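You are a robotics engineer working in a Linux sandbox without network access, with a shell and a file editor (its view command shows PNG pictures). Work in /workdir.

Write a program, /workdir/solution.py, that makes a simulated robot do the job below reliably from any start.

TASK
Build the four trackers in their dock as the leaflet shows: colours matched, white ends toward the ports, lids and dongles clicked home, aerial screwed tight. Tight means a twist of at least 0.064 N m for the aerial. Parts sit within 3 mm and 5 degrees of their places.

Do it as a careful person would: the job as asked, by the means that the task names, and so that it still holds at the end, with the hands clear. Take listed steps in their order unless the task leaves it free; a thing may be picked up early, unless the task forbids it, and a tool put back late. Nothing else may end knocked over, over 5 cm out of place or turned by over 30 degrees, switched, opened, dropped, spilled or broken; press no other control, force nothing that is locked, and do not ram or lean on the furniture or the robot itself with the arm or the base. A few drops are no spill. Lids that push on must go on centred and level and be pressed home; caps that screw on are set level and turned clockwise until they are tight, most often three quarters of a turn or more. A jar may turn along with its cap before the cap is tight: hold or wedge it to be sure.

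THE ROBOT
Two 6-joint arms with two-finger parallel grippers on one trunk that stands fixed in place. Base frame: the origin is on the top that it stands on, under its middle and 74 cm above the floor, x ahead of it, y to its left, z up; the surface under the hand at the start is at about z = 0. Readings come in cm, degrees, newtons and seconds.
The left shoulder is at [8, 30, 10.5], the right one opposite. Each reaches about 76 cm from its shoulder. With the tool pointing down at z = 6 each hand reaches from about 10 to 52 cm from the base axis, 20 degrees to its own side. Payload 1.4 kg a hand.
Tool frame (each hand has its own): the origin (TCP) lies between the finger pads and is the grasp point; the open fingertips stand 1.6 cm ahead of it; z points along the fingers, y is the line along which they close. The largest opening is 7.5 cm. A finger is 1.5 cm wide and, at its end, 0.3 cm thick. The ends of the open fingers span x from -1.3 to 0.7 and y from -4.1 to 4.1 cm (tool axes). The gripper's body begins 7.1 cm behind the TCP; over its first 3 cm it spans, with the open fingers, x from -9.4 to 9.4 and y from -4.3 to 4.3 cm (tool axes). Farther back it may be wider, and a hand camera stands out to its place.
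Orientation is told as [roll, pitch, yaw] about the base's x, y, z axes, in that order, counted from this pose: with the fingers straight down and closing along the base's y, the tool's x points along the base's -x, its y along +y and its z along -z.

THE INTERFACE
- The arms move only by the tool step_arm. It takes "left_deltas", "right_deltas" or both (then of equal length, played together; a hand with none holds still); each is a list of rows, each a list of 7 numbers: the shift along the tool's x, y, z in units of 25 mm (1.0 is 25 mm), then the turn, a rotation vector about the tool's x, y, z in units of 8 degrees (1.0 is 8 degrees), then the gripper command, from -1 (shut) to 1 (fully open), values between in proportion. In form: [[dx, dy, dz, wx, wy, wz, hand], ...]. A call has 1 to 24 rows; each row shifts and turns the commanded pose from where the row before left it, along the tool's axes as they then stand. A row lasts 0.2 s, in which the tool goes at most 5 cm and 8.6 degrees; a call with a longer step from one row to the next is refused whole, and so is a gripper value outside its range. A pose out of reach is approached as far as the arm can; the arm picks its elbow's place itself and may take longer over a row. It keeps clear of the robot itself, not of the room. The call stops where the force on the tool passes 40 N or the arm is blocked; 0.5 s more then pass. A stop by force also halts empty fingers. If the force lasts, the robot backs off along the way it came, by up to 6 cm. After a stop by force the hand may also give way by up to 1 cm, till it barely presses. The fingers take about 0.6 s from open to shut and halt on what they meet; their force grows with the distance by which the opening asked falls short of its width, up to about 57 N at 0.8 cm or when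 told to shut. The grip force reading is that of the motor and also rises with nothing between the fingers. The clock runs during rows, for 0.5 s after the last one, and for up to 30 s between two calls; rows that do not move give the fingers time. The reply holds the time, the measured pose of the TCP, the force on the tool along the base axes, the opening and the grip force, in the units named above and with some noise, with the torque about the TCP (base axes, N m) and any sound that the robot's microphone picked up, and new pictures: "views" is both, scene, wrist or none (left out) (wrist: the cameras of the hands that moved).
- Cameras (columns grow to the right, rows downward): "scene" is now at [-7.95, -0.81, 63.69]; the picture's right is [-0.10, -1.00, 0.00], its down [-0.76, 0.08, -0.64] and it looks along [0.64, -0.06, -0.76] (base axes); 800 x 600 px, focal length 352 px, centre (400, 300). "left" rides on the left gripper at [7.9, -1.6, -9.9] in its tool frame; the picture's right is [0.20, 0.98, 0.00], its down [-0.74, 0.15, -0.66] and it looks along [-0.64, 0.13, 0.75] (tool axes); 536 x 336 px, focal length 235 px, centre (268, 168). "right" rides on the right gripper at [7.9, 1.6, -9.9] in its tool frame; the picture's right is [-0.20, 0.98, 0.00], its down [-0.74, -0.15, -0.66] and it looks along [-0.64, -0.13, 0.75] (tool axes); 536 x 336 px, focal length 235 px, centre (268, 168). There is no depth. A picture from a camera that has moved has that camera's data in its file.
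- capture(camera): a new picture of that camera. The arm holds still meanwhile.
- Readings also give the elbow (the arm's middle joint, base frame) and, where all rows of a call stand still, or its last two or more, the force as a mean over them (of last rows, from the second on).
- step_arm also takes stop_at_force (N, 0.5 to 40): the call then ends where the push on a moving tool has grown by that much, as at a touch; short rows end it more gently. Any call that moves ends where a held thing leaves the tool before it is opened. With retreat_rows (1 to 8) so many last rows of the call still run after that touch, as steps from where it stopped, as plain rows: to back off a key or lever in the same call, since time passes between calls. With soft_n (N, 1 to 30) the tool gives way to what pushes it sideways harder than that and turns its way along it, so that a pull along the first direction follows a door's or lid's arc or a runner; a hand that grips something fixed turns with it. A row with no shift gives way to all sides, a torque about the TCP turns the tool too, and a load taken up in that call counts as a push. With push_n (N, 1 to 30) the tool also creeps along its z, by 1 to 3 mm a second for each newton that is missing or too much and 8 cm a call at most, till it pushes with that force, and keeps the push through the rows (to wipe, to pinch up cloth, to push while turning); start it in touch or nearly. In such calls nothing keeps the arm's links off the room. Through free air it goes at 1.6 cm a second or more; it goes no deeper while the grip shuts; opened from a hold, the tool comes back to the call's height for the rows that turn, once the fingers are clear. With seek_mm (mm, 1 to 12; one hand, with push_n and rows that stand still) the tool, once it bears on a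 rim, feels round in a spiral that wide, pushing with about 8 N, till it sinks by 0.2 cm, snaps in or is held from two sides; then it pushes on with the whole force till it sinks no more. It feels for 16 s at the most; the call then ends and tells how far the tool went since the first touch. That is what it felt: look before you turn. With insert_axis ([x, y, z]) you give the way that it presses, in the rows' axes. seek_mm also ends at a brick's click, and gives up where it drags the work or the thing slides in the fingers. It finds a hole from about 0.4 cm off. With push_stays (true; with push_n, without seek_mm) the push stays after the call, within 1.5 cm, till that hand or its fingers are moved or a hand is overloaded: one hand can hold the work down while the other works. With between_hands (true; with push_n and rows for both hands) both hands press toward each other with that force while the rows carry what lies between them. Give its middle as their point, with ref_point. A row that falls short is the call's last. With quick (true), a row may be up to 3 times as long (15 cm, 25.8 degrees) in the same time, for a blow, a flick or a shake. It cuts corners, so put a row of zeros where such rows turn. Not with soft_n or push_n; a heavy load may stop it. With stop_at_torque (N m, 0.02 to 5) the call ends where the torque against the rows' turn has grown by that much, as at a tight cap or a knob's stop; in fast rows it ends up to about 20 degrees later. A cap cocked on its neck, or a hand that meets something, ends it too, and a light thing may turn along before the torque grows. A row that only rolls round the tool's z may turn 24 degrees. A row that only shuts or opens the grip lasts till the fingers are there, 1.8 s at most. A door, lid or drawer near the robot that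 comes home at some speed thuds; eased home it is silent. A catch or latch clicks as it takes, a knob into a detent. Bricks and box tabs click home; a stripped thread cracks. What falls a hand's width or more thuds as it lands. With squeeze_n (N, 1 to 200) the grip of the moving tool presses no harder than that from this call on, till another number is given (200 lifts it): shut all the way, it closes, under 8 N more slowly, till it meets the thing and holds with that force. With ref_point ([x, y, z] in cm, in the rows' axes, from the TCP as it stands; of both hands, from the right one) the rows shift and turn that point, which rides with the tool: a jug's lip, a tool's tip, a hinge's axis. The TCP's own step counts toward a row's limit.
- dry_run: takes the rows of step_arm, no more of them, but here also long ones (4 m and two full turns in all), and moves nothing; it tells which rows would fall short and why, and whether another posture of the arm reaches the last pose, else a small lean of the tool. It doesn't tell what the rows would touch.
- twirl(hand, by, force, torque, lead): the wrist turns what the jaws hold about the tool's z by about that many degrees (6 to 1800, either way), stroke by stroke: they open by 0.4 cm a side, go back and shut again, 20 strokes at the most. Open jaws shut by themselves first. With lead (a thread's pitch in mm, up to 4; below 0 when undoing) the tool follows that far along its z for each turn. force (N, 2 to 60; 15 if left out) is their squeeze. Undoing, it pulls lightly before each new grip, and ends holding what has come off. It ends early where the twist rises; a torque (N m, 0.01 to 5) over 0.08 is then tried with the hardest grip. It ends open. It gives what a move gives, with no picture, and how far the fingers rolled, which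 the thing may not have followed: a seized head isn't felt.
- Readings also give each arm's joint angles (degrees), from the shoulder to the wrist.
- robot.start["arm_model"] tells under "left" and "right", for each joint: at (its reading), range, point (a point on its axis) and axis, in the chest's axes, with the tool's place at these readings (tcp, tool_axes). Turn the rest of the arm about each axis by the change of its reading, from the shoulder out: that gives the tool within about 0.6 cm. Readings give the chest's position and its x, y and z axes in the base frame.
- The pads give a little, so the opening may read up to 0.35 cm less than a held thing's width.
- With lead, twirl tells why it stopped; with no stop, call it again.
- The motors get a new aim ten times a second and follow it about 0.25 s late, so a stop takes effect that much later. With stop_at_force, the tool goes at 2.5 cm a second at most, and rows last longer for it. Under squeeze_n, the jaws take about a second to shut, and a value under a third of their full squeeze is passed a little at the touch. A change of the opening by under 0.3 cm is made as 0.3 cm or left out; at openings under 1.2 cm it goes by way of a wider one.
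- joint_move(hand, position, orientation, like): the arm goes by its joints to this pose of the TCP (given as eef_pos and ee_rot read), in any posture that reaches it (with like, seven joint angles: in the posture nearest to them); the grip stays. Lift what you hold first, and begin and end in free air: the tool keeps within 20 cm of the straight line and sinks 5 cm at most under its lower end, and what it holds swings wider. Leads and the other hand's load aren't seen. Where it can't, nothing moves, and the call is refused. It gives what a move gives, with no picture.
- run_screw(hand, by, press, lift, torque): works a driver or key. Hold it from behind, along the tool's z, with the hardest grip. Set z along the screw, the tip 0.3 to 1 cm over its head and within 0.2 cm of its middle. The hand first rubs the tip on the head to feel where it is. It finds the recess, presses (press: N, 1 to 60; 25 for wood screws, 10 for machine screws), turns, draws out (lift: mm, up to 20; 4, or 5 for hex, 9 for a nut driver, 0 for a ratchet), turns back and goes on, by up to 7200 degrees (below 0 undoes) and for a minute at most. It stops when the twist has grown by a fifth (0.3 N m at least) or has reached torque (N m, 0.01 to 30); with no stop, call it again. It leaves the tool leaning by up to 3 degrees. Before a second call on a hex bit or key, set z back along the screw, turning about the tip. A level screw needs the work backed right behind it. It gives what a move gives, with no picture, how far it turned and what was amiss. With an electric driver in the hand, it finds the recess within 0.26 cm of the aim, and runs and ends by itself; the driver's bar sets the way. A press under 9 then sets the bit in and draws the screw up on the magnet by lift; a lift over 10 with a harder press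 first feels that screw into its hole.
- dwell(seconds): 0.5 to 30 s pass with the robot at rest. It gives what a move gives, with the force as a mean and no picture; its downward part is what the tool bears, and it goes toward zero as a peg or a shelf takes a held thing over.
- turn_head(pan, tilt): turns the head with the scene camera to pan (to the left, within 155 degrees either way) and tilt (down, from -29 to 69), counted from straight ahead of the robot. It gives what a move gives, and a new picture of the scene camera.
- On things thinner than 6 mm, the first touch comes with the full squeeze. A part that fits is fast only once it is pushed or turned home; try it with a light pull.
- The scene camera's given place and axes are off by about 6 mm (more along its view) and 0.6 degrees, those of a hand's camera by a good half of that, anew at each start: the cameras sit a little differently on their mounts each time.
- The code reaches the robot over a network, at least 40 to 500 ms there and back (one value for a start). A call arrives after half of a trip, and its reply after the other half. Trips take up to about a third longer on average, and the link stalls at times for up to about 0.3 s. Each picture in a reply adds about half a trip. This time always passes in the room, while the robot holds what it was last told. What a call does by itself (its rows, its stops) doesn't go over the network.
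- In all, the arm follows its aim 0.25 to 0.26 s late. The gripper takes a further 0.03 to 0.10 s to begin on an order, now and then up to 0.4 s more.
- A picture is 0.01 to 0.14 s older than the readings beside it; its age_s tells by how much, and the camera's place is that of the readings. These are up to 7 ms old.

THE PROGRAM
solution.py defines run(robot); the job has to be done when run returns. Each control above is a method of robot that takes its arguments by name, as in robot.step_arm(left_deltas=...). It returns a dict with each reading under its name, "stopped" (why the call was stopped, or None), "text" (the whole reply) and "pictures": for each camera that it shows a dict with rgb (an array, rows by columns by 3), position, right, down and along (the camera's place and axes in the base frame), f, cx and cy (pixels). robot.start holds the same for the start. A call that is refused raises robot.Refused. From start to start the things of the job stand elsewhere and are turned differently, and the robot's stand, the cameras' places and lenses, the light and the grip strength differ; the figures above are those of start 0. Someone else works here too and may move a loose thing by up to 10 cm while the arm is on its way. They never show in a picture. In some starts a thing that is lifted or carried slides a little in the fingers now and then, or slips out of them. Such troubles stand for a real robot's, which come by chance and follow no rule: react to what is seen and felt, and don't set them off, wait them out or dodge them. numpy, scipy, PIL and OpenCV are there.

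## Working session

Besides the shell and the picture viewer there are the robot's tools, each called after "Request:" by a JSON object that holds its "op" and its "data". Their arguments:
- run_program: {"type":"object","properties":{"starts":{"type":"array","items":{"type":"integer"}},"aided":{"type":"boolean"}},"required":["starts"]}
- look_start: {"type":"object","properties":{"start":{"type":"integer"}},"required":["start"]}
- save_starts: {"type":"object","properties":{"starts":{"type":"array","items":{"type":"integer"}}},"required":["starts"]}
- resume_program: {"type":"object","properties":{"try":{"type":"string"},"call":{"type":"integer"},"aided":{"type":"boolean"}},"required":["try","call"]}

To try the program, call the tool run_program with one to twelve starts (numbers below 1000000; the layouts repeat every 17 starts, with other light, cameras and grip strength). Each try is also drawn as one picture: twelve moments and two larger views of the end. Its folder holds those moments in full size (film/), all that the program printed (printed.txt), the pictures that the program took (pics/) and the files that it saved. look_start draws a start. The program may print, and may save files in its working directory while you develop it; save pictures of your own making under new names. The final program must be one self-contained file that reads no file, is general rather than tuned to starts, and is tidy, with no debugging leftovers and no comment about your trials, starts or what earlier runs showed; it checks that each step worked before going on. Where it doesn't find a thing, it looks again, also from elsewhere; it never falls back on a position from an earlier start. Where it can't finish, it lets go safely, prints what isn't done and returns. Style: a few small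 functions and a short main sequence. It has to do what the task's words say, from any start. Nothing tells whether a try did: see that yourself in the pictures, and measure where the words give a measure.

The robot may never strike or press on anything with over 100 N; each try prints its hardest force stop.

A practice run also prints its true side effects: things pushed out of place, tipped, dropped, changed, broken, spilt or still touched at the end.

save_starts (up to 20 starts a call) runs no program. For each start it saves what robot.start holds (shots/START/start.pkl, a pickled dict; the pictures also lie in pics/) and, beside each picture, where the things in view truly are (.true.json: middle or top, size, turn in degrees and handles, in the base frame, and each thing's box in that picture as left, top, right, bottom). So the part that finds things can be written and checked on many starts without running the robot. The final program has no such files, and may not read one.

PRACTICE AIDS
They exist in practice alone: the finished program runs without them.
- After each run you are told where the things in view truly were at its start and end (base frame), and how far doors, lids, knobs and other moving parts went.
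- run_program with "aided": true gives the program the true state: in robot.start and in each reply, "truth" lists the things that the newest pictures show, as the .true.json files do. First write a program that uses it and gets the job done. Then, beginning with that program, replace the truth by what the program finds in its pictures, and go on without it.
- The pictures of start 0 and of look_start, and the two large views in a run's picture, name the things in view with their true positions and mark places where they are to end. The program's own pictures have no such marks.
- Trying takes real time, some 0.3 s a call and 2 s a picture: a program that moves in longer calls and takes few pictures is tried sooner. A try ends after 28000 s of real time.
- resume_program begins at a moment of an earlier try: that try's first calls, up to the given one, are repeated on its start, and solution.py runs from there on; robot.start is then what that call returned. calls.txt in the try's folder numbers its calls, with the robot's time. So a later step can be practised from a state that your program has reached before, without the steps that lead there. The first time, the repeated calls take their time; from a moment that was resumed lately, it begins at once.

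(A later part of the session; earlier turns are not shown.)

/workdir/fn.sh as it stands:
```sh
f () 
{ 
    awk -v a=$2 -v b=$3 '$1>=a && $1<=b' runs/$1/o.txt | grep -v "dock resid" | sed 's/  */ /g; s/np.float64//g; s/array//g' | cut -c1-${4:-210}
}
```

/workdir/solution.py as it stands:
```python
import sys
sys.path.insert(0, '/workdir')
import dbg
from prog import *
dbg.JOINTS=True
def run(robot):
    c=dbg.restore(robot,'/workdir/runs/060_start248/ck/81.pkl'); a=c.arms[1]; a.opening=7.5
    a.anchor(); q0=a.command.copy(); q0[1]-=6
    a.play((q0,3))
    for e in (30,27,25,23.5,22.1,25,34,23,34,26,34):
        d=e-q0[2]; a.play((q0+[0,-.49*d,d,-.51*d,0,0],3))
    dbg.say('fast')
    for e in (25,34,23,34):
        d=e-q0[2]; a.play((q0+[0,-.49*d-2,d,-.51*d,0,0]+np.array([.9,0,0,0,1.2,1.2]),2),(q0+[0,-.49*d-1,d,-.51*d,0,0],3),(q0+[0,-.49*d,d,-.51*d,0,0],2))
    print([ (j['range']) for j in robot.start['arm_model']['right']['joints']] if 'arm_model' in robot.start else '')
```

```bash
cd /workdir && cat src/2_things.py; cat dev_solution.py; cat dbg.py | head -150
```

```text
# ---------------------------------------------------------------- What the things look like

class Prism:
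    """An upright prism with rounded corners: 'solid', a 'hole' in those before it, or 'paint' on them."""

    def __init__(self, kind, colour, centre, half, z0, z1, corner=0., shiny=False):
        self.kind, self.colour, self.shiny = kind, np.array(colour, float), shiny
        steps = np.linspace(0, np.pi / 2, 6 if corner > .35 else 3)
        angles = (np.arange(4)[:, None] * np.pi / 2 + steps).ravel()
        signs = np.repeat([[1, 1], [-1, 1], [-1, -1], [1, -1]], len(steps), 0)
        ring = centre + signs * (np.array(half) - corner) + corner * np.c_[np.cos(angles), np.sin(angles)]
        ring = ring[norm(ring - np.roll(ring, 1, 0), axis=1) > 1e-6]
        after = np.roll(ring, -1, 0)
        out = unit((after - ring)[:, ::-1] * [1, -1])
        self.normals = np.vstack([np.c_[out, np.zeros(len(out))], [0, 0, 1], [0, 0, -1]])
        self.offsets = np.r_[(out * ring).sum(1), z1, -z0]
        self.lines = [(np.r_[a, z1], np.r_[b, z1]) for a, b in zip(ring, after)]
        if kind != 'paint':
            self.lines += [(np.r_[a, z0], np.r_[b, z0]) for a, b in zip(ring, after)]
            self.lines += [(np.r_[a, z0], np.r_[a, z1]) for a in ring]

    def span(self, eye, rays):
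        """Where rays enter and leave the prism."""
        slope = rays @ self.normals.T
        t = (self.offsets - self.normals @ eye) / np.where(abs(slope) < 1e-9, 1e-9, slope)
        return np.where(slope < 0, t, -1e9).max(1), np.where(slope < 0, 1e9, t).min(1)


class Model:
    """A body of prisms, with points along its edges; shiny prisms have none, as they may be lighter or darker than the table."""

    def __init__(self, half, *prisms):
        self.half, self.prisms = np.array(half), prisms
        samples = []
        for a, b in (line for prism in prisms if not prism.shiny for line in prism.lines):
            length = norm(b - a)
            n = int(min(length / .22 + .5, 6 + length))
            samples += [(a + (i + .5) / n * (b - a), (b - a) / length) for i in range(n)]
        self.points, self.tangents = np.array(samples).transpose(1, 0, 2)

    def cast(self, T, eye, rays):
        """The depth and the colour that rays meet."""
        eye, rays = apply(inv(T), eye), rays @ T[:3, :3]
        depth, colour = np.full(len(rays), 1e6), np.ones((len(rays), 3))
        for prism in self.prisms:
            enter, leave = prism.span(eye, rays)
            if prism.kind == 'solid':
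                hit = (0 < enter) & (enter < np.minimum(leave, depth))
            else:
                hit = (enter <= depth + 1e-3) & (depth - 1e-3 <= leave)
            depth[hit] = {'solid': enter, 'hole': leave, 'paint': depth}[prism.kind][hit]
            colour[hit] = prism.colour
        return depth, colour


def paint(colour, centre, half, z, corner=0.):
    return Prism('paint', colour, centre, half, z - .01, z, corner)


def rod(colour, radius, z0, z1):
    return Prism('solid', colour, (0, 0), (radius, radius), z0, z1, radius)


# Colours are relative to the table's.
HUES = {'red': (.78, .2, .2), 'yellow': (1.02, .8, .19), 'green': (.19, .6, .31), 'blue': (.2, .35, .84)}
WHITE, GREY, BLACK, WOOD = (1.06, 1.08, 1.14), (.62, .68, .78), (.19, .2, .22), (.78, .57, .35)
BAYS = {'red': -10.5, 'yellow': -3.5, 'green': 3.5, 'blue': 10.5}
PLUG = 'solid', (.62, .64, .68), (0, 0), (.59, .21), -2.2, -1.1
DOCK_TOP, BAY_Y, PORT_Y = 2.6, -2.2, 4.4


def dock_model():
    """The dock's origin is the middle of its top."""
    prisms = [Prism('solid', GREY, (0, 0), (14.46, 6.485), -2.5, 0, .5)]
    for colour, x in BAYS.items():
        prisms += [paint(HUES[colour], (x + s * 1.425, PORT_Y), (.37, 1.195), 0) for s in (-1, 1)]
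        prisms += [paint(HUES[colour], (x, -5.9), (2.19, .39), 0), paint(WHITE, (x, 1.345), (.815, .267), 0),
                   Prism('hole', BLACK, (x, PORT_Y), (.625, .254), -1, 0), Prism('hole', GREY, (x, BAY_Y), (2.25, 3.04), -.5, 0)]
    return Model((14.46, 6.485, DOCK_TOP), *prisms)


def part_model(kind, colour):
    """A part's origin is the middle of its box; white ends are toward +y, a dongle's plug toward -z."""
    hue = np.array(HUES.get(colour, BLACK))
    if kind == 'shell':
        return Model((2.18, 2.99, .925), Prism('solid', hue, (0, 0), (2.18, 2.99), -.925, .565, .3),
                     Prism('solid', hue, (0, 0), (1.83, 2.66), .565, .925, .2),
                     Prism('hole', hue * .6, (0, -.2), (1.555, 2.07), 0, .925),
                     paint(WHITE, (0, 2.265), (1.225, .3), .925), paint((.12, .29, .18), (0, -.2), (1.19, 1.7), 0))
    if kind == 'battery':
        return Model((1.48, 1.98, .785), Prism('solid', (.26, .27, .3), (0, -.44), (1.48, 1.54), -.785, .785),
                     Prism('solid', WHITE, (0, 1.54), (1.48, .44), -.785, .785),
                     paint((.42, .43, .46), (0, -.4), (1.05, .8), .785))
    if kind == 'lid':
        return Model((2.18, 2.98, .705), Prism('solid', BLACK, (0, 0), (2.18, 2.98), -.705, .705, .3),
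                     Prism('hole', BLACK, (0, 0), (1.9, 2.7), -.705, .4),
                     paint((.33, .35, .41), (0, 0), (1.12, 1.12), .705, 1.12), paint(WHITE, (0, 0), (.33, .33), .705, .33))
    if kind == 'dongle':
        return Model((.89, .59, 2.2), Prism('solid', hue, (0, 0), (.88, .58), -.98, 2.08, .2),
                     Prism('solid', hue, (0, 0), (.76, .46), -1.1, 2.2, .14),
                     Prism(*PLUG, shiny=True))
    if kind == 'aerial':
        return Model((.76, .76, 4.25), rod((.62, .42, .12), .79, -4.25, -3.25), rod(BLACK, .75, -3.25, .35),
                     rod(BLACK, .5, .35, 2.25), rod(BLACK, .44, 2.25, 4.1))
    return Model((4.65, 7.2, .9), Prism('solid', WOOD, (-2.85, 0), (1.8, 7.2), -.9, .9),
                 Prism('solid', WOOD, (1.8, 0), (2.85, 2), -.9, -.4),
                 *(Prism('hole', BLACK, (-2.85, y), (.65, .28), 0, .9) for y in (-5.4, -1.8, 1.8, 5.4)))


DOCK = dock_model()
STOCK = {('rack', None): 1, ('aerial', None): 1, ('lid', None): 4, ('battery', None): 4,
         **{(kind, colour): 1 for kind in ('shell', 'dongle') for colour in HUES}}
MODELS = {name: part_model(*name) for name in STOCK}
AERIAL, SOCKET = ('aerial', None), shift(2.65, 0, 3.95)  # where it stands in the rack
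SLIM, PRINTED = ('aerial', 'dongle'), ('battery', 'lid')
Seat = namedtuple('Seat', [
    'y', 'z',  # the part's place in the dock
    'rest', 'rim',  # how far over its place it rests unpressed, and first meets a rim
    'corner',  # the corner of its foot that finds the rim; below zero, from outside
    'grip', 'spare',  # how far over its foot the fingertips go, and how far they open to let go
    'push', 'turns'])  # the least push that clicks it home, and the turns that leave it the same
SEATS = {'aerial': Seat(PORT_Y, 4.25, .28, 1, (0, 0), 2, 2, 0, range(0, 360, 45)),
         'shell': Seat(BAY_Y, .425, 0, .5, (2.18, 2.99), .8, .7, 0, [0]),
         'battery': Seat(BAY_Y - .2, 1.285, 0, .85, (1.48, 1.98), 1, .7, 0, [0]),
         'lid': Seat(BAY_Y, 1.8, .1, .3, (-1.9, -2.7), .5, .7, 22, [0, 180]),
         'dongle': Seat(PORT_Y, 1.3, .55, .9, (.6, .22), 3.5, .35, 16, [0, 180])}
# The leaflet's board (origin: the middle of its foot; y runs up it): patches of ink and of blank paper.
BOARD = turn('x', 60)
INK = np.vstack([grid(np.linspace(-18.5, .5, 8), [28.5]), grid([-17.5, -15, -12.5, 3, 5, 7, 13, 15, 17], [18.7]),
                 grid([-17.5, -15, -12.5, 3, 5.5, 8, 13, 15.5, 18], [5.9])])
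PAPER = np.vstack([grid([5, 9, 13, 17], [28.5]), grid([-17, -13, -7, -3, 3, 7, 13, 17], [1.8, 14.6]),
                   grid([-17, -13, -7, -3, 3, 7, 13, 17], [22.8]), grid([3, 7, 13, 17], [10])])


def place_of(kind, colour):
    """Where a part belongs, in the dock's frame."""
    return shift(BAYS.get(colour, 0), SEATS[kind].y, SEATS[kind].z)


def twins(kind):
    """Turns of a part that a picture hardly tells apart."""
    if kind == 'battery':
        return [about([0, -.44, 0], turn('z', yaw)) for yaw in (0, 90, 180, 270)]
    return [np.eye(4)] + {'dongle': [about([0, 0, .55], DOWN)], 'shell': [turn('z', 180)]}.get(kind, [])


class Thing:
    def __init__(self, name, T, quality=1.):
        self.name, self.kind, self.model, self.T, self.quality = name, name[0], MODELS[name], T, quality
        self.perched = False  # it has fallen on top of something

    def upset(self):
        """Tells if it has to be turned over before it can be fitted."""
        return self.T[2, 2] < (-.7 if self.kind == 'dongle' else .7)

    def levelled(self):
        """Its pose when set down at the origin on the face that is lowest now."""
        up = self.T[2, :3]
        axis = np.eye(3)[abs(up).argmax()] * np.sign(up[abs(up).argmax()])
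        return shift(z=abs(axis) @ self.model.half) @ inv(frame([0, 0, 0], np.roll(axis, 1), axis))

    def overlaps(self, other):
        same_sort = (self.kind == 'rack') == (other.kind == 'rack')
        return same_sort and norm(self.T[:2, 3] - other.T[:2, 3]) < .85 * (self.model.half[0] + other.model.half[0])

    def blocks(self):
        T = self.T
        if self.kind == 'aerial':
            return [block(T @ shift(0, 0, -1.9), [0, 0, 1.9], .78), block(T @ shift(0, 0, 2), [0, 0, 1.8], .46)]
        if self.kind == 'rack':
            return [block(T @ shift(-2.85), [1.8, 7.2, .9]), block(T @ shift(1.8, 0, -.65), [2.85, 2, .25])]
        return [block(T, self.model.half)]


def resting_poses(name):
    """The ways in which a thing may lie on the table, before it is turned about the vertical; the usual one first."""
    half = MODELS[name].half
    upright, on_side = shift(z=half[2]), shift(z=half[0]) @ turn('y', 90)
    return {'dongle': [shift(z=half[1]) @ turn('x', 90), on_side, upright], 'aerial': [shift(z=.6) @ upright, on_side],
            'rack': [upright]}.get(name[0], [upright, upright @ DOWN, on_side, on_side @ DOWN])


import sys
sys.path.insert(0, '/workdir')
import dbg
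dbg.VERB, dbg.KEEP = True, True
def run(robot):
    dbg.main(robot)
"""development wrapper: logs what prog does to o.txt, keeps checkpoints and overlays"""
import sys,os,time,pickle,traceback,builtins
os.environ['OMP_NUM_THREADS']='1'
import prog
from prog import *
np.set_printoptions(precision=2,suppress=True,linewidth=200)
OUT=open('o.txt','w',buffering=1); S={'n':0,'cell':None,'truth':[],'im':0,'depth':0,'pic':0,'t0':time.time()}
SKIP=('left_','right_','time','chest','head','left joints','right joints')
def say(*a): builtins.print('%4d %5.0f'%(S['n'],S['cell'].reply['time'] if S['cell'] else 0)+' '*S['depth'],*a,file=OUT)
def pr(*a): say('PRINT',*a); builtins.print(S['n'],*a)
prog.print=pr
def err(A,B):
    v=vector(inv(A)@B); return 'mm %s deg %s'%(np.round(v[:3]*10,1).tolist(),np.degrees(v[3:]).round(1).tolist())
def truth(name,T):
    L=[t for t in S['truth'] if name[0] in t['name'] and 'holder' not in t['name'] and (not name[1] or name[1] in t['name'])]
    return min(L,key=lambda t:norm(np.array(t['centre'])-T[:3,3]),default=None)
def tdock():
    d=[t for t in S['truth'] if 'dock' in t['name']]
    if d: S['dock']=shift(*d[0]['centre'][:2],2.6)@turn('z',d[0]['yaw'])
    return S.get('dock')
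def vs(name,T):
    t=truth(name,T)
    return 'no truth' if t is None else 'true-est %s yaw %.0f/%.0f tilt %s'%(((np.array(t['centre'])-T[:3,3])*10).round(1).tolist(),t['yaw'],yaw_of(T),t['tilt'])
def indock(name,goal):
    D=tdock()
    if D is None: return 'no truth'
    t=truth(name,D@goal)
    return 'no truth' if t is None else 'TRUE off %s yaw %.0f tilt %s'%(((apply(inv(D),t['centre'])-goal[:3,3])*10).round(1).tolist(),(t['yaw']-yaw_of(D@goal)+180)%360-180,t['tilt'])
def overlay(shot,items,tag,crop=True):
    im=np.uint8(np.clip(shot.rgb*170*(.6+.4*shot.free[...,None]),0,255)); sc=2
    im=cv2.resize(im,None,fx=sc,fy=sc,interpolation=cv2.INTER_CUBIC)
    for k,(m,T) in enumerate(items):
        try: P=expected_edges(shot,m,T,[])[0]
        except Exception: continue
        for u,v in (shot.pixels(P)+.5)*sc-.5: cv2.circle(im,(int(round(u)),int(round(v))),1,[(255,0,255),(0,255,255)][k>0],-1)
    S['im']+=1; cv2.putText(im,'%d %s'%(S['im'],tag),(8,26),0,.9,(0,0,255),2); os.makedirs('ov',exist_ok=True)
    cv2.imwrite('ov/%03d.jpg'%S['im'],im[...,::-1],[1,80]); return 'im%d'%S['im']
def keep(tag,shot,**k):
    cam=shot.camera; shot.camera=None; os.makedirs('sh',exist_ok=True)
    d=dict(shot.__dict__); d['rgb']=np.float16(d['rgb']); d['free']=np.uint8(d['free']); del d['tone']
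    pickle.dump((tag,d,k),open('sh/%03d.pkl'%(S['im']),'wb')); shot.camera=cam
def wrap(owner,name,before=None,after=None):
    f=getattr(owner,name)
    def g(*a,**k):
        x=before(*a,**k) if before else None; S['depth']+=1
        try: r=f(*a,**k)
        except Trouble as e:
            S['depth']-=1; say('!!',name,e); raise
        except Exception as e:
            S['depth']-=1; say('!! BUG',name,traceback.format_exc()[-700:] if not getattr(e,'told',0) else ''); e.told=1; raise
        S['depth']-=1
        if after: after(r,x,*a,**k)
        return r
    setattr(owner,name,g)
def a_call(r,x,c,control,**k):
    S['n']+=1; S['cell']=c
    if r.get('truth'): S['truth']=r['truth']
    t=[l for l in r['text'].split('\n') if not l.startswith(SKIP+('stops so far',))]
    if (t and control!='turn_head' and any('picture' not in l for l in t)) or r['stopped']: say('>',control,r['stopped'],t,{h:r[h+'_force'] for h in SIDE if h+'_deltas' in k})
wrap(Cell,'call',None,a_call)
def b_sd(c,shot,others=()): return c.belief.copy(),getattr(c,'dock',None)
def a_sd(r,x,c,shot,others=()):
    if r is None: say('dock not seen',overlay(shot,[(DOCK,c.dock)],'nodock')); keep('dock',shot,dock=c.dock)
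    elif VERB: say('dock resid',err(c.dock,r),'step %.2f'%norm(c.belief-x[0]))
wrap(Cell,'sight_dock',b_sd,a_sd)
def a_survey(r,x,c,*a,**k):
    D=tdock(); say('survey',len(c.loose),'dock',err(D,c.dock) if D is not None else '', ' '.join('%s%s:%.2f'%((t.name[1] or '')[:1],t.kind[:3],t.quality) for t in c.loose))
wrap(Cell,'survey',None,a_survey)
wrap(Cell,'calibrate',lambda c,a:say('calibrate',a.name),lambda r,x,c,a:say('calibrated',(c.belief*UNKNOWN)[9:].reshape(2,18)[int(a.side<0)]))
def names(c): return ' '.join('%s%s:%.2f'%((t.name[1] or '')[:1],t.kind[:3],t.quality) for t in c.loose)
wrap(Cell,'explore',lambda c:say('explore; lacks',[n for n in STOCK if c.lacks(n,SURE)]),lambda r,x,c:say('explored',len(c.loose),names(c)))
def a_notice(r,x,c,shot,reach):
    if reach<50:
        say('notice',overlay(shot,[(t.model,t.T) for t in c.loose if norm(t.T[:3,3]-shot.T[:3,3])<reach],'notice'),'gone',[(t.name,t.T[:2,3].round()) for t in x if all(norm(t.T[:3,3]-u.T[:3,3])>2 or t.name!=u.name for u in c.loose)],'new',[(t.name,t.T[:2,3].round(),round(t.quality,2)) for t in c.loose if all(norm(t.T[:3,3]-u.T[:3,3])>2 or t.name!=u.name for u in x)])
wrap(Cell,'notice',lambda c,*a:list(c.loose),a_notice)
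wrap(prog,'wander',lambda *a:time.time(),lambda r,x,*a:say('wander %.1fs'%(time.time()-x),np.round(r).tolist()))
def a_plan(m,x,c,things,place): say('plan %.1fs'%(time.time()-x),m.arm.name,m.thing.name,m.thing.T[:3,3].round(1),'q%.2f'%m.thing.quality,'yaw',m.grasp.yaw,'tilt',m.grasp.tilt,m.final.tilt,'cost %.1f'%m.cost,'ASIDE' if m.aside else '','SLANT %s'%err(m.final.T,m.grasp.T) if m.aside and apart(m.final.T,m.grasp.T)[1]>.1 else '',m.goal[:2,3],'up %s->%s'%(m.thing.T[2,:3].round(1),m.goal[2,:3].round(1)) if m.aside else '')
wrap(prog,'plan',lambda *a:time.time(),a_plan)
def a_str(T,x,c,arm,thing,grasp): say('straddle moved',err(thing.T,T),vs(thing.name,T),'landed',err(T@grasp.T,arm.tool()))
wrap(prog,'straddle',None,a_str)
def a_rec(r,x,shot,name,T,cov,others=(),margin=0):
    who=sys._getframe(2).f_code.co_name.replace('look_closely','straddle')
    if who=='straddle':
        say(who,'q%.2f'%r.quality,err(T,r.T),overlay(shot,[(r.model,r.T)],who))
        if KEEP: keep(who,shot,name=name,T=T,cov=cov,others=[(next((n for n in MODELS if MODELS[n] is m),'dock'),X) for m,X in others],truth=S['truth'])
wrap(prog,'recognise',None,a_rec)
wrap(prog,'take',None,lambda r,x,c,m:say('took w %.2f of %.2f'%(m.arm.read('width'),m.grasp.width),m.arm.read('grip_force')))
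def a_refit(r,x,c,arm,shot,D,guesses,enough=.45):
    who=sys._getframe(2).f_code.co_name; T=arm.tool()@arm.held.T; t=truth(arm.held.name,T); TD=tdock()
    rel='' if t is None or TD is None else 'true-est in dock %s tilt %s/%.0f'%(((apply(inv(TD),t['centre'])-apply(inv(D),T[:3,3]))*10).round(1).tolist(),t['tilt'],np.degrees(np.arccos(T[2,2].clip(-1,1))))
    say(who,'%.2f'%r,'LOW' if r<=.45 else '',err(x,arm.held.T),rel,overlay(shot,[(arm.held.model,T),(DOCK,D)],who),'held %s tilt %.0f'%(arm.held.T[:3,3],tilt_of(arm.held.T)) if who=='gauge' else '')
    if KEEP: keep(who,shot,name=arm.held.name,held=x,tool=arm.tool(),dock=D,fitted=[(t.name,t.T) for t in c.fitted],guesses=guesses,truth=S['truth'])
wrap(prog,'refit',lambda c,arm,*a:arm.held.T,a_refit)
wrap(prog,'sight'); wrap(prog,'gauge'); wrap(prog,'stand_up'); wrap(prog,'approach')
wrap(Arm,'touch_down',lambda a:S['n'],lambda r,x,a:say('touch',r,S['n']-x))
wrap(prog,'feel_in',None,lambda r,x,c,arm,place,lag:say('feel_in',r,err(place,arm.tool()@arm.held.T)))
wrap(prog,'click_home',lambda c,a,p:S['n'],lambda r,x,c,arm,place:say('click',r,S['n']-x-1,err(place,arm.tool()@arm.held.T)))
def a_seated(r,x,c,shot,name,goal):
    say('INSPECT',name,'ok' if r else 'ASTRAY','agreed %.2f'%S['fit'][1],err(S['fit0'],S['fit'][0]),indock(name,goal),overlay(shot,[(MODELS[name],S['fit'][0])],'seated'))
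    if KEEP: keep('seated',shot,name=name,T=S['fit0'],fitted=[(t.name,t.T) for t in c.assembly()],dock=c.dock)
wrap(prog,'seated',None,a_seated)
def a_fm(r,x,shot,m,T,*a,**k): S['fit'],S['fit0']=r,T
wrap(prog,'fit_model',None,a_fm)
def mname(m): return next((n for n in MODELS if MODELS[n] is m),'dock')
def a_sp(r,x,*a): S['sp']=r
wrap(prog,'search_pose',None,a_sp)
def a_fallen(r,x,shots,scene,name,near):
    T=r.T if r else S['sp'][0]; ids=[]
    for s in shots:
        ids.append(overlay(s,[(MODELS[name],T)],'fallen')); keep('fallen',s,name=name,near=near,scene=[(mname(m),X) for m,X in scene],truth=S['truth'],n=S['n'])
    say('FALLEN %.1fs'%(time.time()-x),name,'merit %.2f'%S['sp'][1],'NONE' if not r else 'perched' if r.perched else 'table',T[:3,3],'up',T[2,:3],'from',(T[:2,3]-near[:2]).round(),vs(name,T),*ids)
wrap(prog,'fallen',lambda *a:time.time(),a_fallen)
SAB={'p':0,'todo':0,'rng':np.random.default_rng(1),'kinds':list(SEATS),'done':set()}
real_call=Cell.call
def sabotage(c,control,**k):
    arm=next((a for a in c.arms if a.name+'_deltas' in k and a.held),None); who={f.name for f in traceback.extract_stack()}; R=SAB['rng']
    if arm and SAB['todo'] and arm.opening==0 and who&{'travel','hover','rise'} and 'recover' not in who:
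        rows=k[arm.name+'_deltas']
        if len(rows)>3 and R.random()<(.15 if 'take' in who else .6 if 'travel' in who else .4):
            SAB['todo']-=1; n=R.integers(len(rows)//3,len(rows)-1); op=min(1,(arm.read('width')+1.5)/3.75-1)
            rows=(rows[:n]+[r[:6]+[op] for r in rows[n:n+2]])[-22:]+[[0]*6+[op]]*2; real_call(c,control,**{arm.name+'_deltas':rows}); say('SABOTAGE',arm.held.name,(arm.tool()@arm.held.T)[:3,3])
            arm.anchor(); r=real_call(c,control,**{arm.name+'_deltas':[[0]*6+[-1]]}); c.reply=dict(r,stopped='x',text='the held thing left the tool'); return c.reply
    return real_call(c,control,**k)
Cell.call=sabotage
wrap(prog,'set_down',lambda c,a,T:say('set down',T[:3,3]))
wrap(prog,'plan_slide',lambda c,j:time.time(),lambda r,x,c,j:say('SLIDE plan %.0fs'%(time.time()-x),'awk %.1f'%awkwardness(c,j[:1]),r and (r[0].name,r[1][:3,3],r[2],r[3])))
wrap(prog,'make_room',lambda c,j:(c.slid,c.dock,tdock()),lambda r,x,c,j:c.slid!=x[0] and say('SLID est',err(x[1],c.dock),'true',err(x[2],tdock()) if x[2] is not None else ''))
wrap(Cell,'audit',None,lambda r,x,c:say('AUDIT pending',pending(c)))
wrap(prog,'recover',lambda c:say('recover'))
wrap(prog,'tighten',lambda c:say('tighten'))
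def b_land(a,T,*k): S['land']=T,[]; return S['n']
JOINTS=False
def a_play(r,x,a,*k,**o):
    if JOINTS: say('   cmd',a.command,'read',a.reading(),'robot',a.read('joint angles'),a.read('force'))
    if S.get('land'): S['land'][1].append('%.1f/%.1f/%.0fN'%(10*(a.tool()@TIP-S['land'][0]@TIP)[2,3],10*(a.tool(a.command)@TIP-S['land'][0]@TIP)[2,3],a.read('force')[2]))
def a_land(r,x,a,T,lag=None): say('land',r,S['n']-x-1,'open %.1f'%a.opening,err(T,a.tool()),'z/cmd',*S.pop('land')[1])
wrap(Arm,'play',None,a_play); wrap(Arm,'land',b_land,a_land)
wrap(Arm,'anchor',lambda a:say('anchor: tool off command',err(a.tool(a.command),a.tool()),'lean %.1f'%np.degrees(np.arccos(-a.tool()[2,2]))))
def state(c):
    d={k:v for k,v in c.__dict__.items() if k not in('robot','reply','arms','loose','fitted','focus','distrusted')}
    return d,[{k:v for k,v in a.__dict__.items() if k!='cell'} for a in c.arms],[[(t.name,t.T,t.quality,t.perched) for t in L] for L in(c.loose,c.fitted)],S['n']
def b_install(c,name,place):
    say('=== install',name,place[0,3],'real %.0fs'%(time.time()-S['t0'])); os.makedirs('ck',exist_ok=True); pickle.dump(state(c),open('ck/%d.pkl'%S['n'],'wb'))
    if STOP and STOP(c,name): raise SystemExit
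    key=(name,place[0,3])
    if key not in SAB['done'] and name[0] in SAB['kinds']: SAB['done'].add(key); SAB['todo']=int(SAB['rng'].random()<SAB['p'])
wrap(prog,'install',b_install)
def restore(robot,path):
    d,arms,(loose,fitted),S['n']=pickle.load(open(path,'rb')); c=Cell.__new__(Cell); c.__dict__.update(d,robot=robot,reply=robot.start,arms=[],loose=[Thing(*t[:3]) for t in loose],fitted=[Thing(*t[:3]) for t in fitted],focus=None,distrusted=[],visited=[],slid=d.get('slid',False))
    for t,u in zip(c.loose,loose): t.perched=len(u)>3 and u[3]
```

```bash
cd /workdir && cp dev_solution.py solution.py
```

```text
(no output)
```

Request:
{"op": "run_program", "data": {"starts": [258,267,271,256,262,270], "aided": true}}

```text
start 258: the program ran to its end; ended at 1491 s after 503 calls; force stops 0; side effects: none; picture: runs/064_start258/film.png
truly, at the start (base frame, cm): charging dock middle [23.0, -9.8, 1.8], turned 50.0 degrees; red tracker shell middle [19.8, 22.8, 1.0], turned -179.0 degrees; battery middle [-1.2, 8.6, 0.8], turned -134.0 degrees; battery middle [14.2, 4.3, 0.8], turned 57.0 degrees; green tracker shell middle [8.2, 14.8, 1.0], turned 12.0 degrees; battery middle [20.1, 7.8, 0.8], turned 153.0 degrees; blue tracker shell middle [-6.5, -16.7, 1.0], turned 81.0 degrees; battery middle [25.6, 12.3, 0.8], turned 162.0 degrees; tracker lid middle [57.1, -24.8, 0.7], turned 118.0 degrees; tracker lid middle [27.7, -30.3, 0.7], turned -43.0 degrees; yellow dongle middle [66.6, -32.4, 0.7], turned 144.0 degrees; tracker lid middle [47.9, -16.1, 0.7], turned -117.0 degrees; green dongle middle [38.7, -35.7, 0.6], turned 115.0 degrees; tracker lid middle [39.0, -12.9, 0.7], turned -65.0 degrees; blue dongle middle [47.1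, -33.9, 0.6], turned -74.0 degrees; aerial middle [66.7, -36.6, 4.9], turned 70.0 degrees
truly, at the end (base frame, cm): charging dock middle [22.9, -9.9, 1.8], turned 51.0 degrees; red tracker shell middle [18.1, -19.4, 3.0], turned 51.0 degrees; battery middle [31.4, -3.2, 3.8], turned 51.0 degrees; yellow tracker shell middle [22.4, -14.1, 3.0], turned 51.0 degrees; green tracker shell middle [26.9, -8.5, 3.0], turned 51.0 degrees; blue tracker shell middle [31.2, -3.2, 3.0], turned 51.0 degrees; battery middle [27.1, -8.7, 3.8], turned 51.0 degrees; tracker lid middle [31.2, -3.2, 4.3], turned 51.0 degrees; red dongle middle [12.9, -15.2, 3.8], turned 51.0 degrees; tracker lid middle [22.4, -14.1, 4.3], turned 51.0 degrees; yellow dongle middle [17.3, -9.8, 3.8], turned -129.0 degrees; tracker lid middle [26.9, -8.5, 4.3], turned -129.0 degrees; green dongle middle [21.7, -4.4, 3.8], turned 51.0 degrees; tracker lid middle [18.1, -19.4, 4.3], turned 51.0 degrees; blue dongle middle [26.1, 1.0, 3.8], turned -129.0 degrees; aerial middle [19.5, -7.1, 6.9], turned 125.0 degrees
224 Trying again: it is not under the hand.
503 All four trackers are built.
calls 503 fitted 17 real 776s

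start 267: the program ran to its end; ended at 1395 s after 455 calls; force stops 0; side effects: none; picture: runs/064_start267/film.png
truly, at the start (base frame, cm): charging dock middle [31.1, -27.0, 1.8], turned -174.0 degrees; red tracker shell middle [53.0, 12.7, 1.0], turned -105.0 degrees; battery middle [8.9, -8.3, 0.8], turned 38.0 degrees; yellow tracker shell middle [19.5, 24.1, 1.0], turned 75.0 degrees; battery middle [41.2, 13.6, 0.8], turned 133.0 degrees; green tracker shell middle [38.2, 3.6, 1.0], turned 39.0 degrees; battery middle [35.6, 27.1, 0.8], turned -50.0 degrees; blue tracker shell middle [26.8, -2.9, 1.0], turned -118.0 degrees; battery middle [36.6, -14.5, 0.8], turned -147.0 degrees; tracker lid middle [14.7, -42.8, 0.7], turned -163.0 degrees; red dongle middle [21.5, -61.1, 0.6], turned 39.0 degrees; tracker lid middle [22.6, -51.4, 0.7], turned -101.0 degrees; yellow dongle middle [37.6, -39.0, 0.6], turned 157.0 degrees; tracker lid middle [44.5, -43.2, 0.7], turned -52.0 degrees; green dongle middle [22.3, -44.3, 0.6], turned -2.0 degrees; tracker lid middle [61.4, -56.3, 0.7], turned 87.0 degrees
truly, at the end (base frame, cm): charging dock middle [31.1, -27.0, 1.8], turned -174.0 degrees; red tracker shell middle [41.3, -23.6, 3.0], turned -174.0 degrees; battery middle [27.4, -25.0, 3.8], turned -174.0 degrees; yellow tracker shell middle [34.3, -24.4, 3.0], turned -174.0 degrees; battery middle [34.3, -24.2, 3.8], turned -174.0 degrees; green tracker shell middle [27.4, -25.2, 3.0], turned -174.0 degrees; battery middle [41.3, -23.4, 3.8], turned -174.0 degrees; blue tracker shell middle [20.5, -26.0, 3.0], turned -174.0 degrees; tracker lid middle [34.3, -24.4, 4.3], turned -174.0 degrees; red dongle middle [42.0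, -30.2, 3.8], turned -174.0 degrees; tracker lid middle [20.5, -26.0, 4.3], turned -173.0 degrees; yellow dongle middle [35.1, -30.9, 3.8], turned 6.0 degrees; tracker lid middle [27.4, -25.2, 4.3], turned 6.0 degrees; green dongle middle [28.1, -31.7, 3.8], turned -174.0 degrees; tracker lid middle [41.3, -23.6, 4.3], turned 6.0 degrees; blue dongle middle [21.2, -32.5, 3.8], turned -174.0 degrees
371 Trying again: it is not under the hand.
455 All four trackers are built.
calls 455 fitted 17 real 709s

start 271: the program ran to its end; ended at 1222 s after 426 calls; force stops 0; side effects: none; picture: runs/064_start271/film.png
truly, at the start (base frame, cm): charging dock middle [33.0, -20.0, 1.8], turned -90.0 degrees; red tracker shell middle [52.2, 11.3, 1.0], turned 7.0 degrees; battery middle [39.0, 1.1, 0.8], turned 153.0 degrees; yellow tracker shell middle [30.9, 5.3, 1.0], turned 152.0 degrees; battery middle [19.6, 21.5, 0.8], turned 121.0 degrees; green tracker shell middle [44.8, -17.1, 1.0], turned -122.0 degrees; battery middle [36.4, 13.3, 0.8], turned -54.0 degrees; blue tracker shell middle [20.2, -16.8, 1.0], turned -51.0 degrees; battery middle [47.3, -5.4, 0.8], turned -78.0 degrees; tracker lid middle [45.9, -33.1, 0.7], turned -133.0 degrees; red dongle middle [21.1, -30.4, 0.6], turned -63.0 degrees; tracker lid middle [61.4, -49.9, 0.7], turned 7.0 degrees; yellow dongle middle [39.8, -46.8, 0.6], turned 10.0 degrees; tracker lid middle [21.3, -38.0, 0.7], turned 172.0 degrees; green dongle middle [12.9, -52.5, 0.6], turned 80.0 degrees; tracker lid middle [31.2, -45.9, 0.7], turned -158.0 degrees
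truly, at the end (base frame, cm): charging dock middle [33.0, -20.1, 1.8], turned -90.0 degrees; red tracker shell middle [30.8, -9.6, 3.0], turned -90.0 degrees; battery middle [30.6, -30.5, 3.8], turned -91.0 degrees; yellow tracker shell middle [30.8, -16.6, 3.0], turned -90.0 degrees; battery middle [30.6, -16.6, 3.8], turned -90.0 degrees; green tracker shell middle [30.8, -23.5, 3.0], turned -90.0 degrees; battery middle [30.6, -9.7, 3.8], turned -90.0 degrees; blue tracker shell middle [30.8, -30.6, 3.0], turned -91.0 degrees; battery middle [30.7, -23.6, 3.8], turned -90.0 degrees; tracker lid middle [30.8, -16.6, 4.3], turned -90.0 degrees; red dongle middle [37.5, -9.6, 3.8], turned -90.0 degrees; tracker lid middle [30.8, -9.6, 4.3], turned 90.0 degrees; yellow dongle middle [37.4, -16.6, 3.8], turned 90.0 degrees; tracker lid middle [30.8, -30.6, 4.3], turned 89.0 degrees; green dongle middle [37.4, -23.6, 3.8], turned 90.0 degrees; tracker lid middle [30.8, -23.5, 4.3], turned 89.0 degrees
426 All four trackers are built.
calls 426 fitted 17 real 636s

start 256: the program ran to its end; ended at 1121 s after 401 calls; force stops 0; side effects: none; picture: runs/064_start256/film.png
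truly, at the start (base frame, cm): charging dock middle [22.2, -8.9, 1.8], turned 170.0 degrees; red tracker shell middle [54.4, 41.6, 1.0], turned -157.0 degrees; battery middle [34.2, 36.0, 0.8], turned -62.0 degrees; yellow tracker shell middle [19.8, 27.1, 1.0], turned -114.0 degrees; battery middle [20.9, 18.6, 0.8], turned -157.0 degrees; green tracker shell middle [12.2, 6.7, 1.0], turned 64.0 degrees; battery middle [26.2, 11.5, 0.8], turned 133.0 degrees; blue tracker shell middle [35.7, 5.6, 1.0], turned -55.0 degrees; battery middle [33.9, 27.1, 0.8], turned -3.0 degrees; tracker lid middle [44.8, -6.9, 0.7], turned 114.0 degrees; red dongle middle [45.7, -22.6, 0.6], turned 63.0 degrees; tracker lid middle [22.7, -29.9, 0.7], turned 110.0 degrees; yellow dongle middle [49.7, -34.8, 0.6], turned -80.0 degrees; tracker lid middle [43.4, -15.4, 0.7], turned -45.0 degrees; green dongle middle [47.4, -29.6, 0.6], turned -100.0 degrees; tracker lid middle [60.2, -29.1, 0.7], turned 122.0 degrees
truly, at the end (base frame, cm): charging dock middle [22.2, -9.0, 1.8], turned 170.0 degrees; red tracker shell middle [33.0, -8.7, 3.0], turned 170.0 degrees; yellow tracker shell middle [26.1, -7.4, 3.0], turned 170.0 degrees; battery middle [33.0, -8.5, 3.8], turned 170.0 degrees; green tracker shell middle [19.2, -6.3, 3.0], turned 170.0 degrees; battery middle [26.1, -7.2, 3.8], turned 170.0 degrees; blue tracker shell middle [12.2, -5.1, 3.0], turned 170.0 degrees; tracker lid middle [19.2, -6.3, 4.3], turned -10.0 degrees; red dongle middle [31.8, -15.1, 3.8], turned 171.0 degrees; tracker lid middle [26.1, -7.4, 4.3], turned 170.0 degrees; yellow dongle middle [24.9, -13.9, 3.8], turned -10.0 degrees; tracker lid middle [12.2, -5.1, 4.3], turned -10.0 degrees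; green dongle middle [18.0, -12.7, 3.8], turned -9.0 degrees; tracker lid middle [33.0, -8.7, 4.3], turned 170.0 degrees; blue dongle middle [11.1, -11.5, 3.8], turned -10.0 degrees; aerial middle [21.5, -13.3, 6.9], turned 97.0 degrees
401 All four trackers are built.
calls 401 fitted 17 real 607s

start 262: the program ran to its end; ended at 1498 s after 354 calls; force stops 0; side effects: none; picture: runs/064_start262/film.png
truly, at the start (base frame, cm): charging dock middle [31.2, -10.2, 1.8], turned 137.0 degrees; red tracker shell middle [-4.4, 11.1, 1.0], turned -16.0 degrees; battery middle [12.4, 4.6, 0.8], turned -175.0 degrees; yellow tracker shell middle [32.6, -30.1, 1.0], turned 62.0 degrees; battery middle [6.3, 11.8, 0.8], turned -157.0 degrees; green tracker shell middle [19.9, 18.1, 1.0], turned -126.0 degrees; battery middle [-1.5, -9.1, 0.8], turned -32.0 degrees; blue tracker shell middle [13.5, -19.3, 1.0], turned -139.0 degrees; battery middle [45.2, -5.5, 0.8], turned -73.0 degrees; tracker lid middle [48.6, -34.4, 0.7], turned -48.0 degrees; red dongle middle [47.2, -20.7, 0.6], turned -134.0 degrees; tracker lid middle [38.2, -46.1, 0.7], turned -114.0 degrees; yellow dongle middle [65.1, -25.3, 0.6], turned 102.0 degrees; tracker lid middle [31.5, 7.3, 0.7], turned -132.0 degrees; green dongle middle [28.9, -37.8, 0.6], turned -162.0 degrees; tracker lid middle [54.8, -17.8, 0.7], turned 43.0 degrees
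truly, at the end (base frame, cm): charging dock middle [31.2, -10.2, 1.8], turned 137.0 degrees; red tracker shell middle [-4.4, 11.1, 1.0], turned -16.0 degrees; battery middle [12.4, 4.6, 0.8], turned -175.0 degrees; yellow tracker shell middle [32.6, -30.1, 1.0], turned 62.0 degrees; battery middle [6.3, 11.8, 0.8], turned -157.0 degrees; green tracker shell middle [19.9, 18.1, 1.0], turned -126.0 degrees; battery middle [-1.5, -9.1, 0.8], turned -32.0 degrees; blue tracker shell middle [13.5, -19.3, 1.0], turned -139.0 degrees; battery middle [45.2, -5.5, 0.8], turned -73.0 degrees; tracker lid middle [48.6, -34.4, 0.7], turned -48.0 degrees; red dongle middle [47.2, -20.7, 0.6], turned -134.0 degrees; tracker lid middle [38.2, -46.1, 0.7], turned -114.0 degrees; yellow dongle middle [65.1, -25.3, 0.6], turned 102.0 degrees; tracker lid middle [31.5, 7.3, 0.7], turned -132.0 degrees; green dongle middle [28.9, -37.8, 0.6], turned -162.0 degrees; tracker lid middle [54.8, -17.8, 0.7], turned 43.0 degrees
54 Trying again: it does not sit right.
92 Trying again: it is not to be found.
126 Trying again: it is not to be found.
160 Trying again: it is not to be found.
193 Trying again: it is not to be found.
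226 Trying again: it is not to be found.
257 Trying again: it is not to be found.
288 Trying again: it is not to be found.
320 Trying again: it is not to be found.
350 Stopped, because it is not to be found.
354 Not done: the aerial, red shell, yellow shell, green shell, blue shell, red battery, yellow battery, green battery, blue battery, red lid, yellow lid, green lid, blue lid, red dongle, yellow dongle, green dongle, blue dongle, tightening the aerial
calls 354 fitted 0 real 724s

start 270: the program ran to its end; ended at 1326 s after 482 calls; force stops 0; side effects: none; picture: runs/064_start270/film.png
truly, at the start (base frame, cm): charging dock middle [22.5, -23.9, 1.8], turned 107.0 degrees; red tracker shell middle [44.6, -11.3, 1.0], turned -87.0 degrees; battery middle [44.4, 26.4, 0.8], turned 120.0 degrees; yellow tracker shell middle [15.5, -0.8, 1.0], turned 111.0 degrees; battery middle [40.1, 8.6, 0.8], turned -136.0 degrees; green tracker shell middle [18.0, 9.5, 1.0], turned 53.0 degrees; battery middle [44.6, -1.8, 0.8], turned -153.0 degrees; blue tracker shell middle [31.6, 24.4, 1.0], turned 96.0 degrees; battery middle [28.1, 13.2, 0.8], turned 7.0 degrees; tracker lid middle [38.3, -25.3, 0.7], turned -87.0 degrees; red dongle middle [50.9, -66.5, 0.6], turned 175.0 degrees; tracker lid middle [40.2, -67.2, 0.7], turned 171.0 degrees; yellow dongle middle [43.6, -35.6, 0.6], turned -129.0 degrees; tracker lid middle [38.1, -43.2, 0.7], turned 99.0 degrees; green dongle middle [52.5, -52.9, 0.6], turned 12.0 degrees; tracker lid middle [37.5, -51.8, 0.7], turned -160.0 degrees
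truly, at the end (base frame, cm): charging dock middle [22.5, -23.9, 1.8], turned 107.0 degrees; red tracker shell middle [27.6, -33.4, 3.0], turned 107.0 degrees; battery middle [21.8, -13.3, 3.8], turned 106.0 degrees; yellow tracker shell middle [25.6, -26.7, 3.0], turned 107.0 degrees; battery middle [27.8, -33.4, 3.8], turned 107.0 degrees; green tracker shell middle [23.6, -20.0, 3.0], turned 107.0 degrees; battery middle [25.7, -26.6, 3.8], turned 107.0 degrees; blue tracker shell middle [21.5, -13.3, 3.0], turned 107.0 degrees; battery middle [23.7, -20.0, 3.8], turned 107.0 degrees; tracker lid middle [25.6, -26.7, 4.3], turned -73.0 degrees; red dongle middle [21.3, -35.2, 3.8], turned -74.0 degrees; tracker lid middle [21.5, -13.3, 4.3], turned -74.0 degrees; yellow dongle middle [19.3, -28.5, 3.8], turned -74.0 degrees; tracker lid middle [27.6, -33.4, 4.3], turned 106.0 degrees; green dongle middle [17.2, -21.8, 3.8], turned -74.0 degrees; tracker lid middle [23.6, -20.0, 4.3], turned -74.0 degrees
482 All four trackers are built.
calls 482 fitted 17 real 695s
```

```bash
cd /workdir && . ./fn.sh; f 064_start262 28 75 230
```

```text
 30 126 survey 18 dock mm [-1.7, 1.2, 0.0] deg [0.0, 0.0, -0.5] gshe:0.91 lid:0.85 bat:0.83 bat:0.82 lid:0.97 ydon:0.96 lid:0.96 rshe:0.75 rdon:0.95 bat:0.93 lid:0.88 bshe:0.87 yshe:0.84 bat:0.83 gdon:0.79 bdon:0.78 rac:0.58 aer:0
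 30 126 explore; lacks [('aerial', None)]
 31 135 notice im1 gone [(('aerial', None), ([ 60., -39.]))] new []
 31 135 explored 17 lid:0.97 ydon:0.84 bdon:0.84 lid:0.81 rac:0.77 lid:0.96 rdon:0.95 bat:0.93 gshe:0.91 bshe:0.87 lid:0.85 yshe:0.84 bat:0.83 bat:0.83 bat:0.82 gdon:0.79 rshe:0.75
 31 135 explore; lacks [('aerial', None)]
 32 139 notice im2 gone [] new []
 32 139 explored 17 gdon:0.93 yshe:0.80 lid:0.97 lid:0.96 rdon:0.95 bat:0.93 gshe:0.91 bshe:0.87 lid:0.85 ydon:0.84 bdon:0.84 bat:0.83 bat:0.83 bat:0.82 lid:0.81 rac:0.77 rshe:0.75
 32 139 explore; lacks [('aerial', None)]
 33 142 notice im3 gone [] new []
 33 142 explored 17 yshe:0.86 lid:0.97 lid:0.96 rdon:0.95 bat:0.93 gdon:0.93 gshe:0.91 bshe:0.87 lid:0.85 ydon:0.84 bdon:0.84 bat:0.83 bat:0.83 bat:0.82 lid:0.81 rac:0.77 rshe:0.75
 33 142 explore; lacks [('aerial', None)]
 35 151 notice im4 gone [] new []
 35 151 explored 17 lid:0.97 lid:0.96 rdon:0.95 bat:0.93 gdon:0.93 gshe:0.91 bshe:0.87 yshe:0.86 lid:0.85 ydon:0.84 bdon:0.84 bat:0.83 bat:0.83 bat:0.82 lid:0.81 rac:0.77 rshe:0.75
 35 151 explore; lacks [('aerial', None)]
 37 161 notice im5 gone [] new []
 37 161 explored 17 lid:0.97 lid:0.96 rdon:0.95 bat:0.93 gdon:0.93 gshe:0.91 bshe:0.87 yshe:0.86 lid:0.85 ydon:0.84 bdon:0.84 bat:0.83 bat:0.83 bat:0.82 lid:0.81 rac:0.77 rshe:0.75
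 37 161 explore; lacks [('aerial', None)]
 38 166 notice im6 gone [] new []
 38 166 explored 17 bdon:0.87 lid:0.97 lid:0.96 rdon:0.95 bat:0.93 gdon:0.93 gshe:0.91 bshe:0.87 yshe:0.86 lid:0.85 ydon:0.84 bat:0.83 bat:0.83 bat:0.82 lid:0.81 rac:0.61 rshe:0.75
 38 166 explore; lacks [('aerial', None)]
 39 170 notice im7 gone [] new [(('aerial', None), ([ 60., -41.]), (0.89))]
 39 170 explored 18 bdon:0.92 aer:0.89 lid:0.78 lid:0.97 lid:0.96 rdon:0.95 bat:0.93 gdon:0.93 gshe:0.91 rac:0.68 bshe:0.87 yshe:0.86 lid:0.85 ydon:0.84 bat:0.83 bat:0.83 bat:0.82 rshe:0.75
 39 170 === install ('aerial', None) 0.0 real 94s
 39 170 plan 0.6s right ('aerial', None) [ 60.1 -41.5 4.8] q0.89 yaw 360 tilt -24 -24 cost 6.8 [0. 4.4] 
 40 174 notice im8 gone [] new []
 41 178 straddle q0.68 mm [-1.6, -3.5, 2.4] deg [0.1, -0.0, -0.0] im9
 45 184 land True 3 open 5.9 mm [0.7, -0.2, 0.2] deg [0.0, 0.2, -0.1] z/cmd -3.0/4.6/0N -2.0/6.9/-0N 2.5/8.5/0N -0.5/6.6/-0N
 45 184 straddle moved mm [-1.6, -3.5, 2.4] deg [0.1, -0.0, -0.0] no truth landed mm [0.7, -0.2, 0.2] deg [0.0, 0.2, -0.1]
 47 189 took w 1.49 of 1.52 40.4
 48 194 sight 0.69 mm [0.1, -0.2, 0.3] deg [-0.0, 0.1, -0.0] im10 
 49 197 sight 0.80 mm [1.2, -0.2, 0.1] deg [0.2, 3.3, -0.0] im11 
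 50 200 sight 0.82 mm [1.0, -0.1, -0.6] deg [0.1, 0.3, -0.0] im12 
 51 205 feel_in True mm [-0.3, -1.5, 6.2] deg [-0.3, 0.4, 0.1]
 54 210 INSPECT ('aerial', None) ASTRAY agreed 0.03 mm [0.0, 0.3, 0.0] deg [-0.1, 0.0, -0.0] no truth im13
 54 210 !! install it does not sit right
 54 210 PRINT Trying again: it does not sit right.
 54 210 recover
 62 239 FALLEN 4.8s ('aerial', None) merit 0.28 NONE [ 24.57 -10.95 3.39] up [ 0. -1. 0.] from [-4. 3.] no truth im14 im15 im16
 68 264 survey 17 dock mm [-1.6, 1.2, 0.0] deg [0.0, 0.0, -0.5] gshe:0.91 lid:0.86 bat:0.83 bat:0.82 lid:0.96 lid:0.96 ydon:0.96 rdon:0.95 rshe:0.75 bat:0.93 bshe:0.89 lid:0.87 yshe:0.84 rac:0.83 bat:0.82 gdon:0.79 bdon:0.76
 68 264 === install ('aerial', None) 0.0 real 142s
 73 288 survey 17 dock mm [-1.6, 1.2, 0.0] deg [0.0, 0.0, -0.5] gshe:0.90 lid:0.85 bat:0.81 bat:0.81 lid:0.96 lid:0.96 ydon:0.96 rdon:0.95 rshe:0.75 bat:0.90 bshe:0.89 lid:0.87 yshe:0.84 bat:0.83 gdon:0.78 bdon:0.77 rac:0.59
 73 288 explore; lacks [('aerial', None)]
 74 302 notice im17 gone [] new []
 74 302 explored 17 gdon:0.81 lid:0.96 lid:0.96 ydon:0.96 rdon:0.95 gshe:0.90 bat:0.90 bshe:0.89 lid:0.85 yshe:0.84 bat:0.83 lid:0.62 bat:0.81 bat:0.81 bdon:0.77 rshe:0.75 rac:0.59
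 74 302 explore; lacks [('aerial', None)]
```

```bash
cd /workdir && cat m.py; python3 m.py 064_start262 3 0.55 1 7 9 10 12 13 14 15 16; tail -5 runs/064_start262/printed.txt; ls runs/064_start262/film
```

```text
import sys,cv2,numpy as np
"""m.py run cols scale ids... -> v/a.png"""
run,cols,sc=sys.argv[1],int(sys.argv[2]),float(sys.argv[3]); import glob
d=glob.glob(f'/workdir/runs/{run}*')[0]
ims=[cv2.resize(cv2.imread(f'{d}/ov/{int(i):03d}.jpg'),None,fx=sc,fy=sc,interpolation=cv2.INTER_AREA) for i in sys.argv[4:]]
from vis import save
save([i[...,::-1] for i in ims],'/workdir/v/a.png',cols)
288 Trying again: it is not to be found.
320 Trying again: it is not to be found.
350 Stopped, because it is not to be found.
354 Not done: the aerial, red shell, yellow shell, green shell, blue shell, red battery, yellow battery, green battery, blue battery, red lid, yellow lid, green lid, blue lid, red dongle, yellow dongle, green dongle, blue dongle, tightening the aerial
calls 354 fitted 0 real 724s
00_0s.png
01_417s.png
02_814s.png
03_959s.png
04_992s.png
05_1109s.png
06_1235s.png
07_1253s.png
08_1266s.png
09_1372s.png
10_1398s.png
11_1498s.png
```

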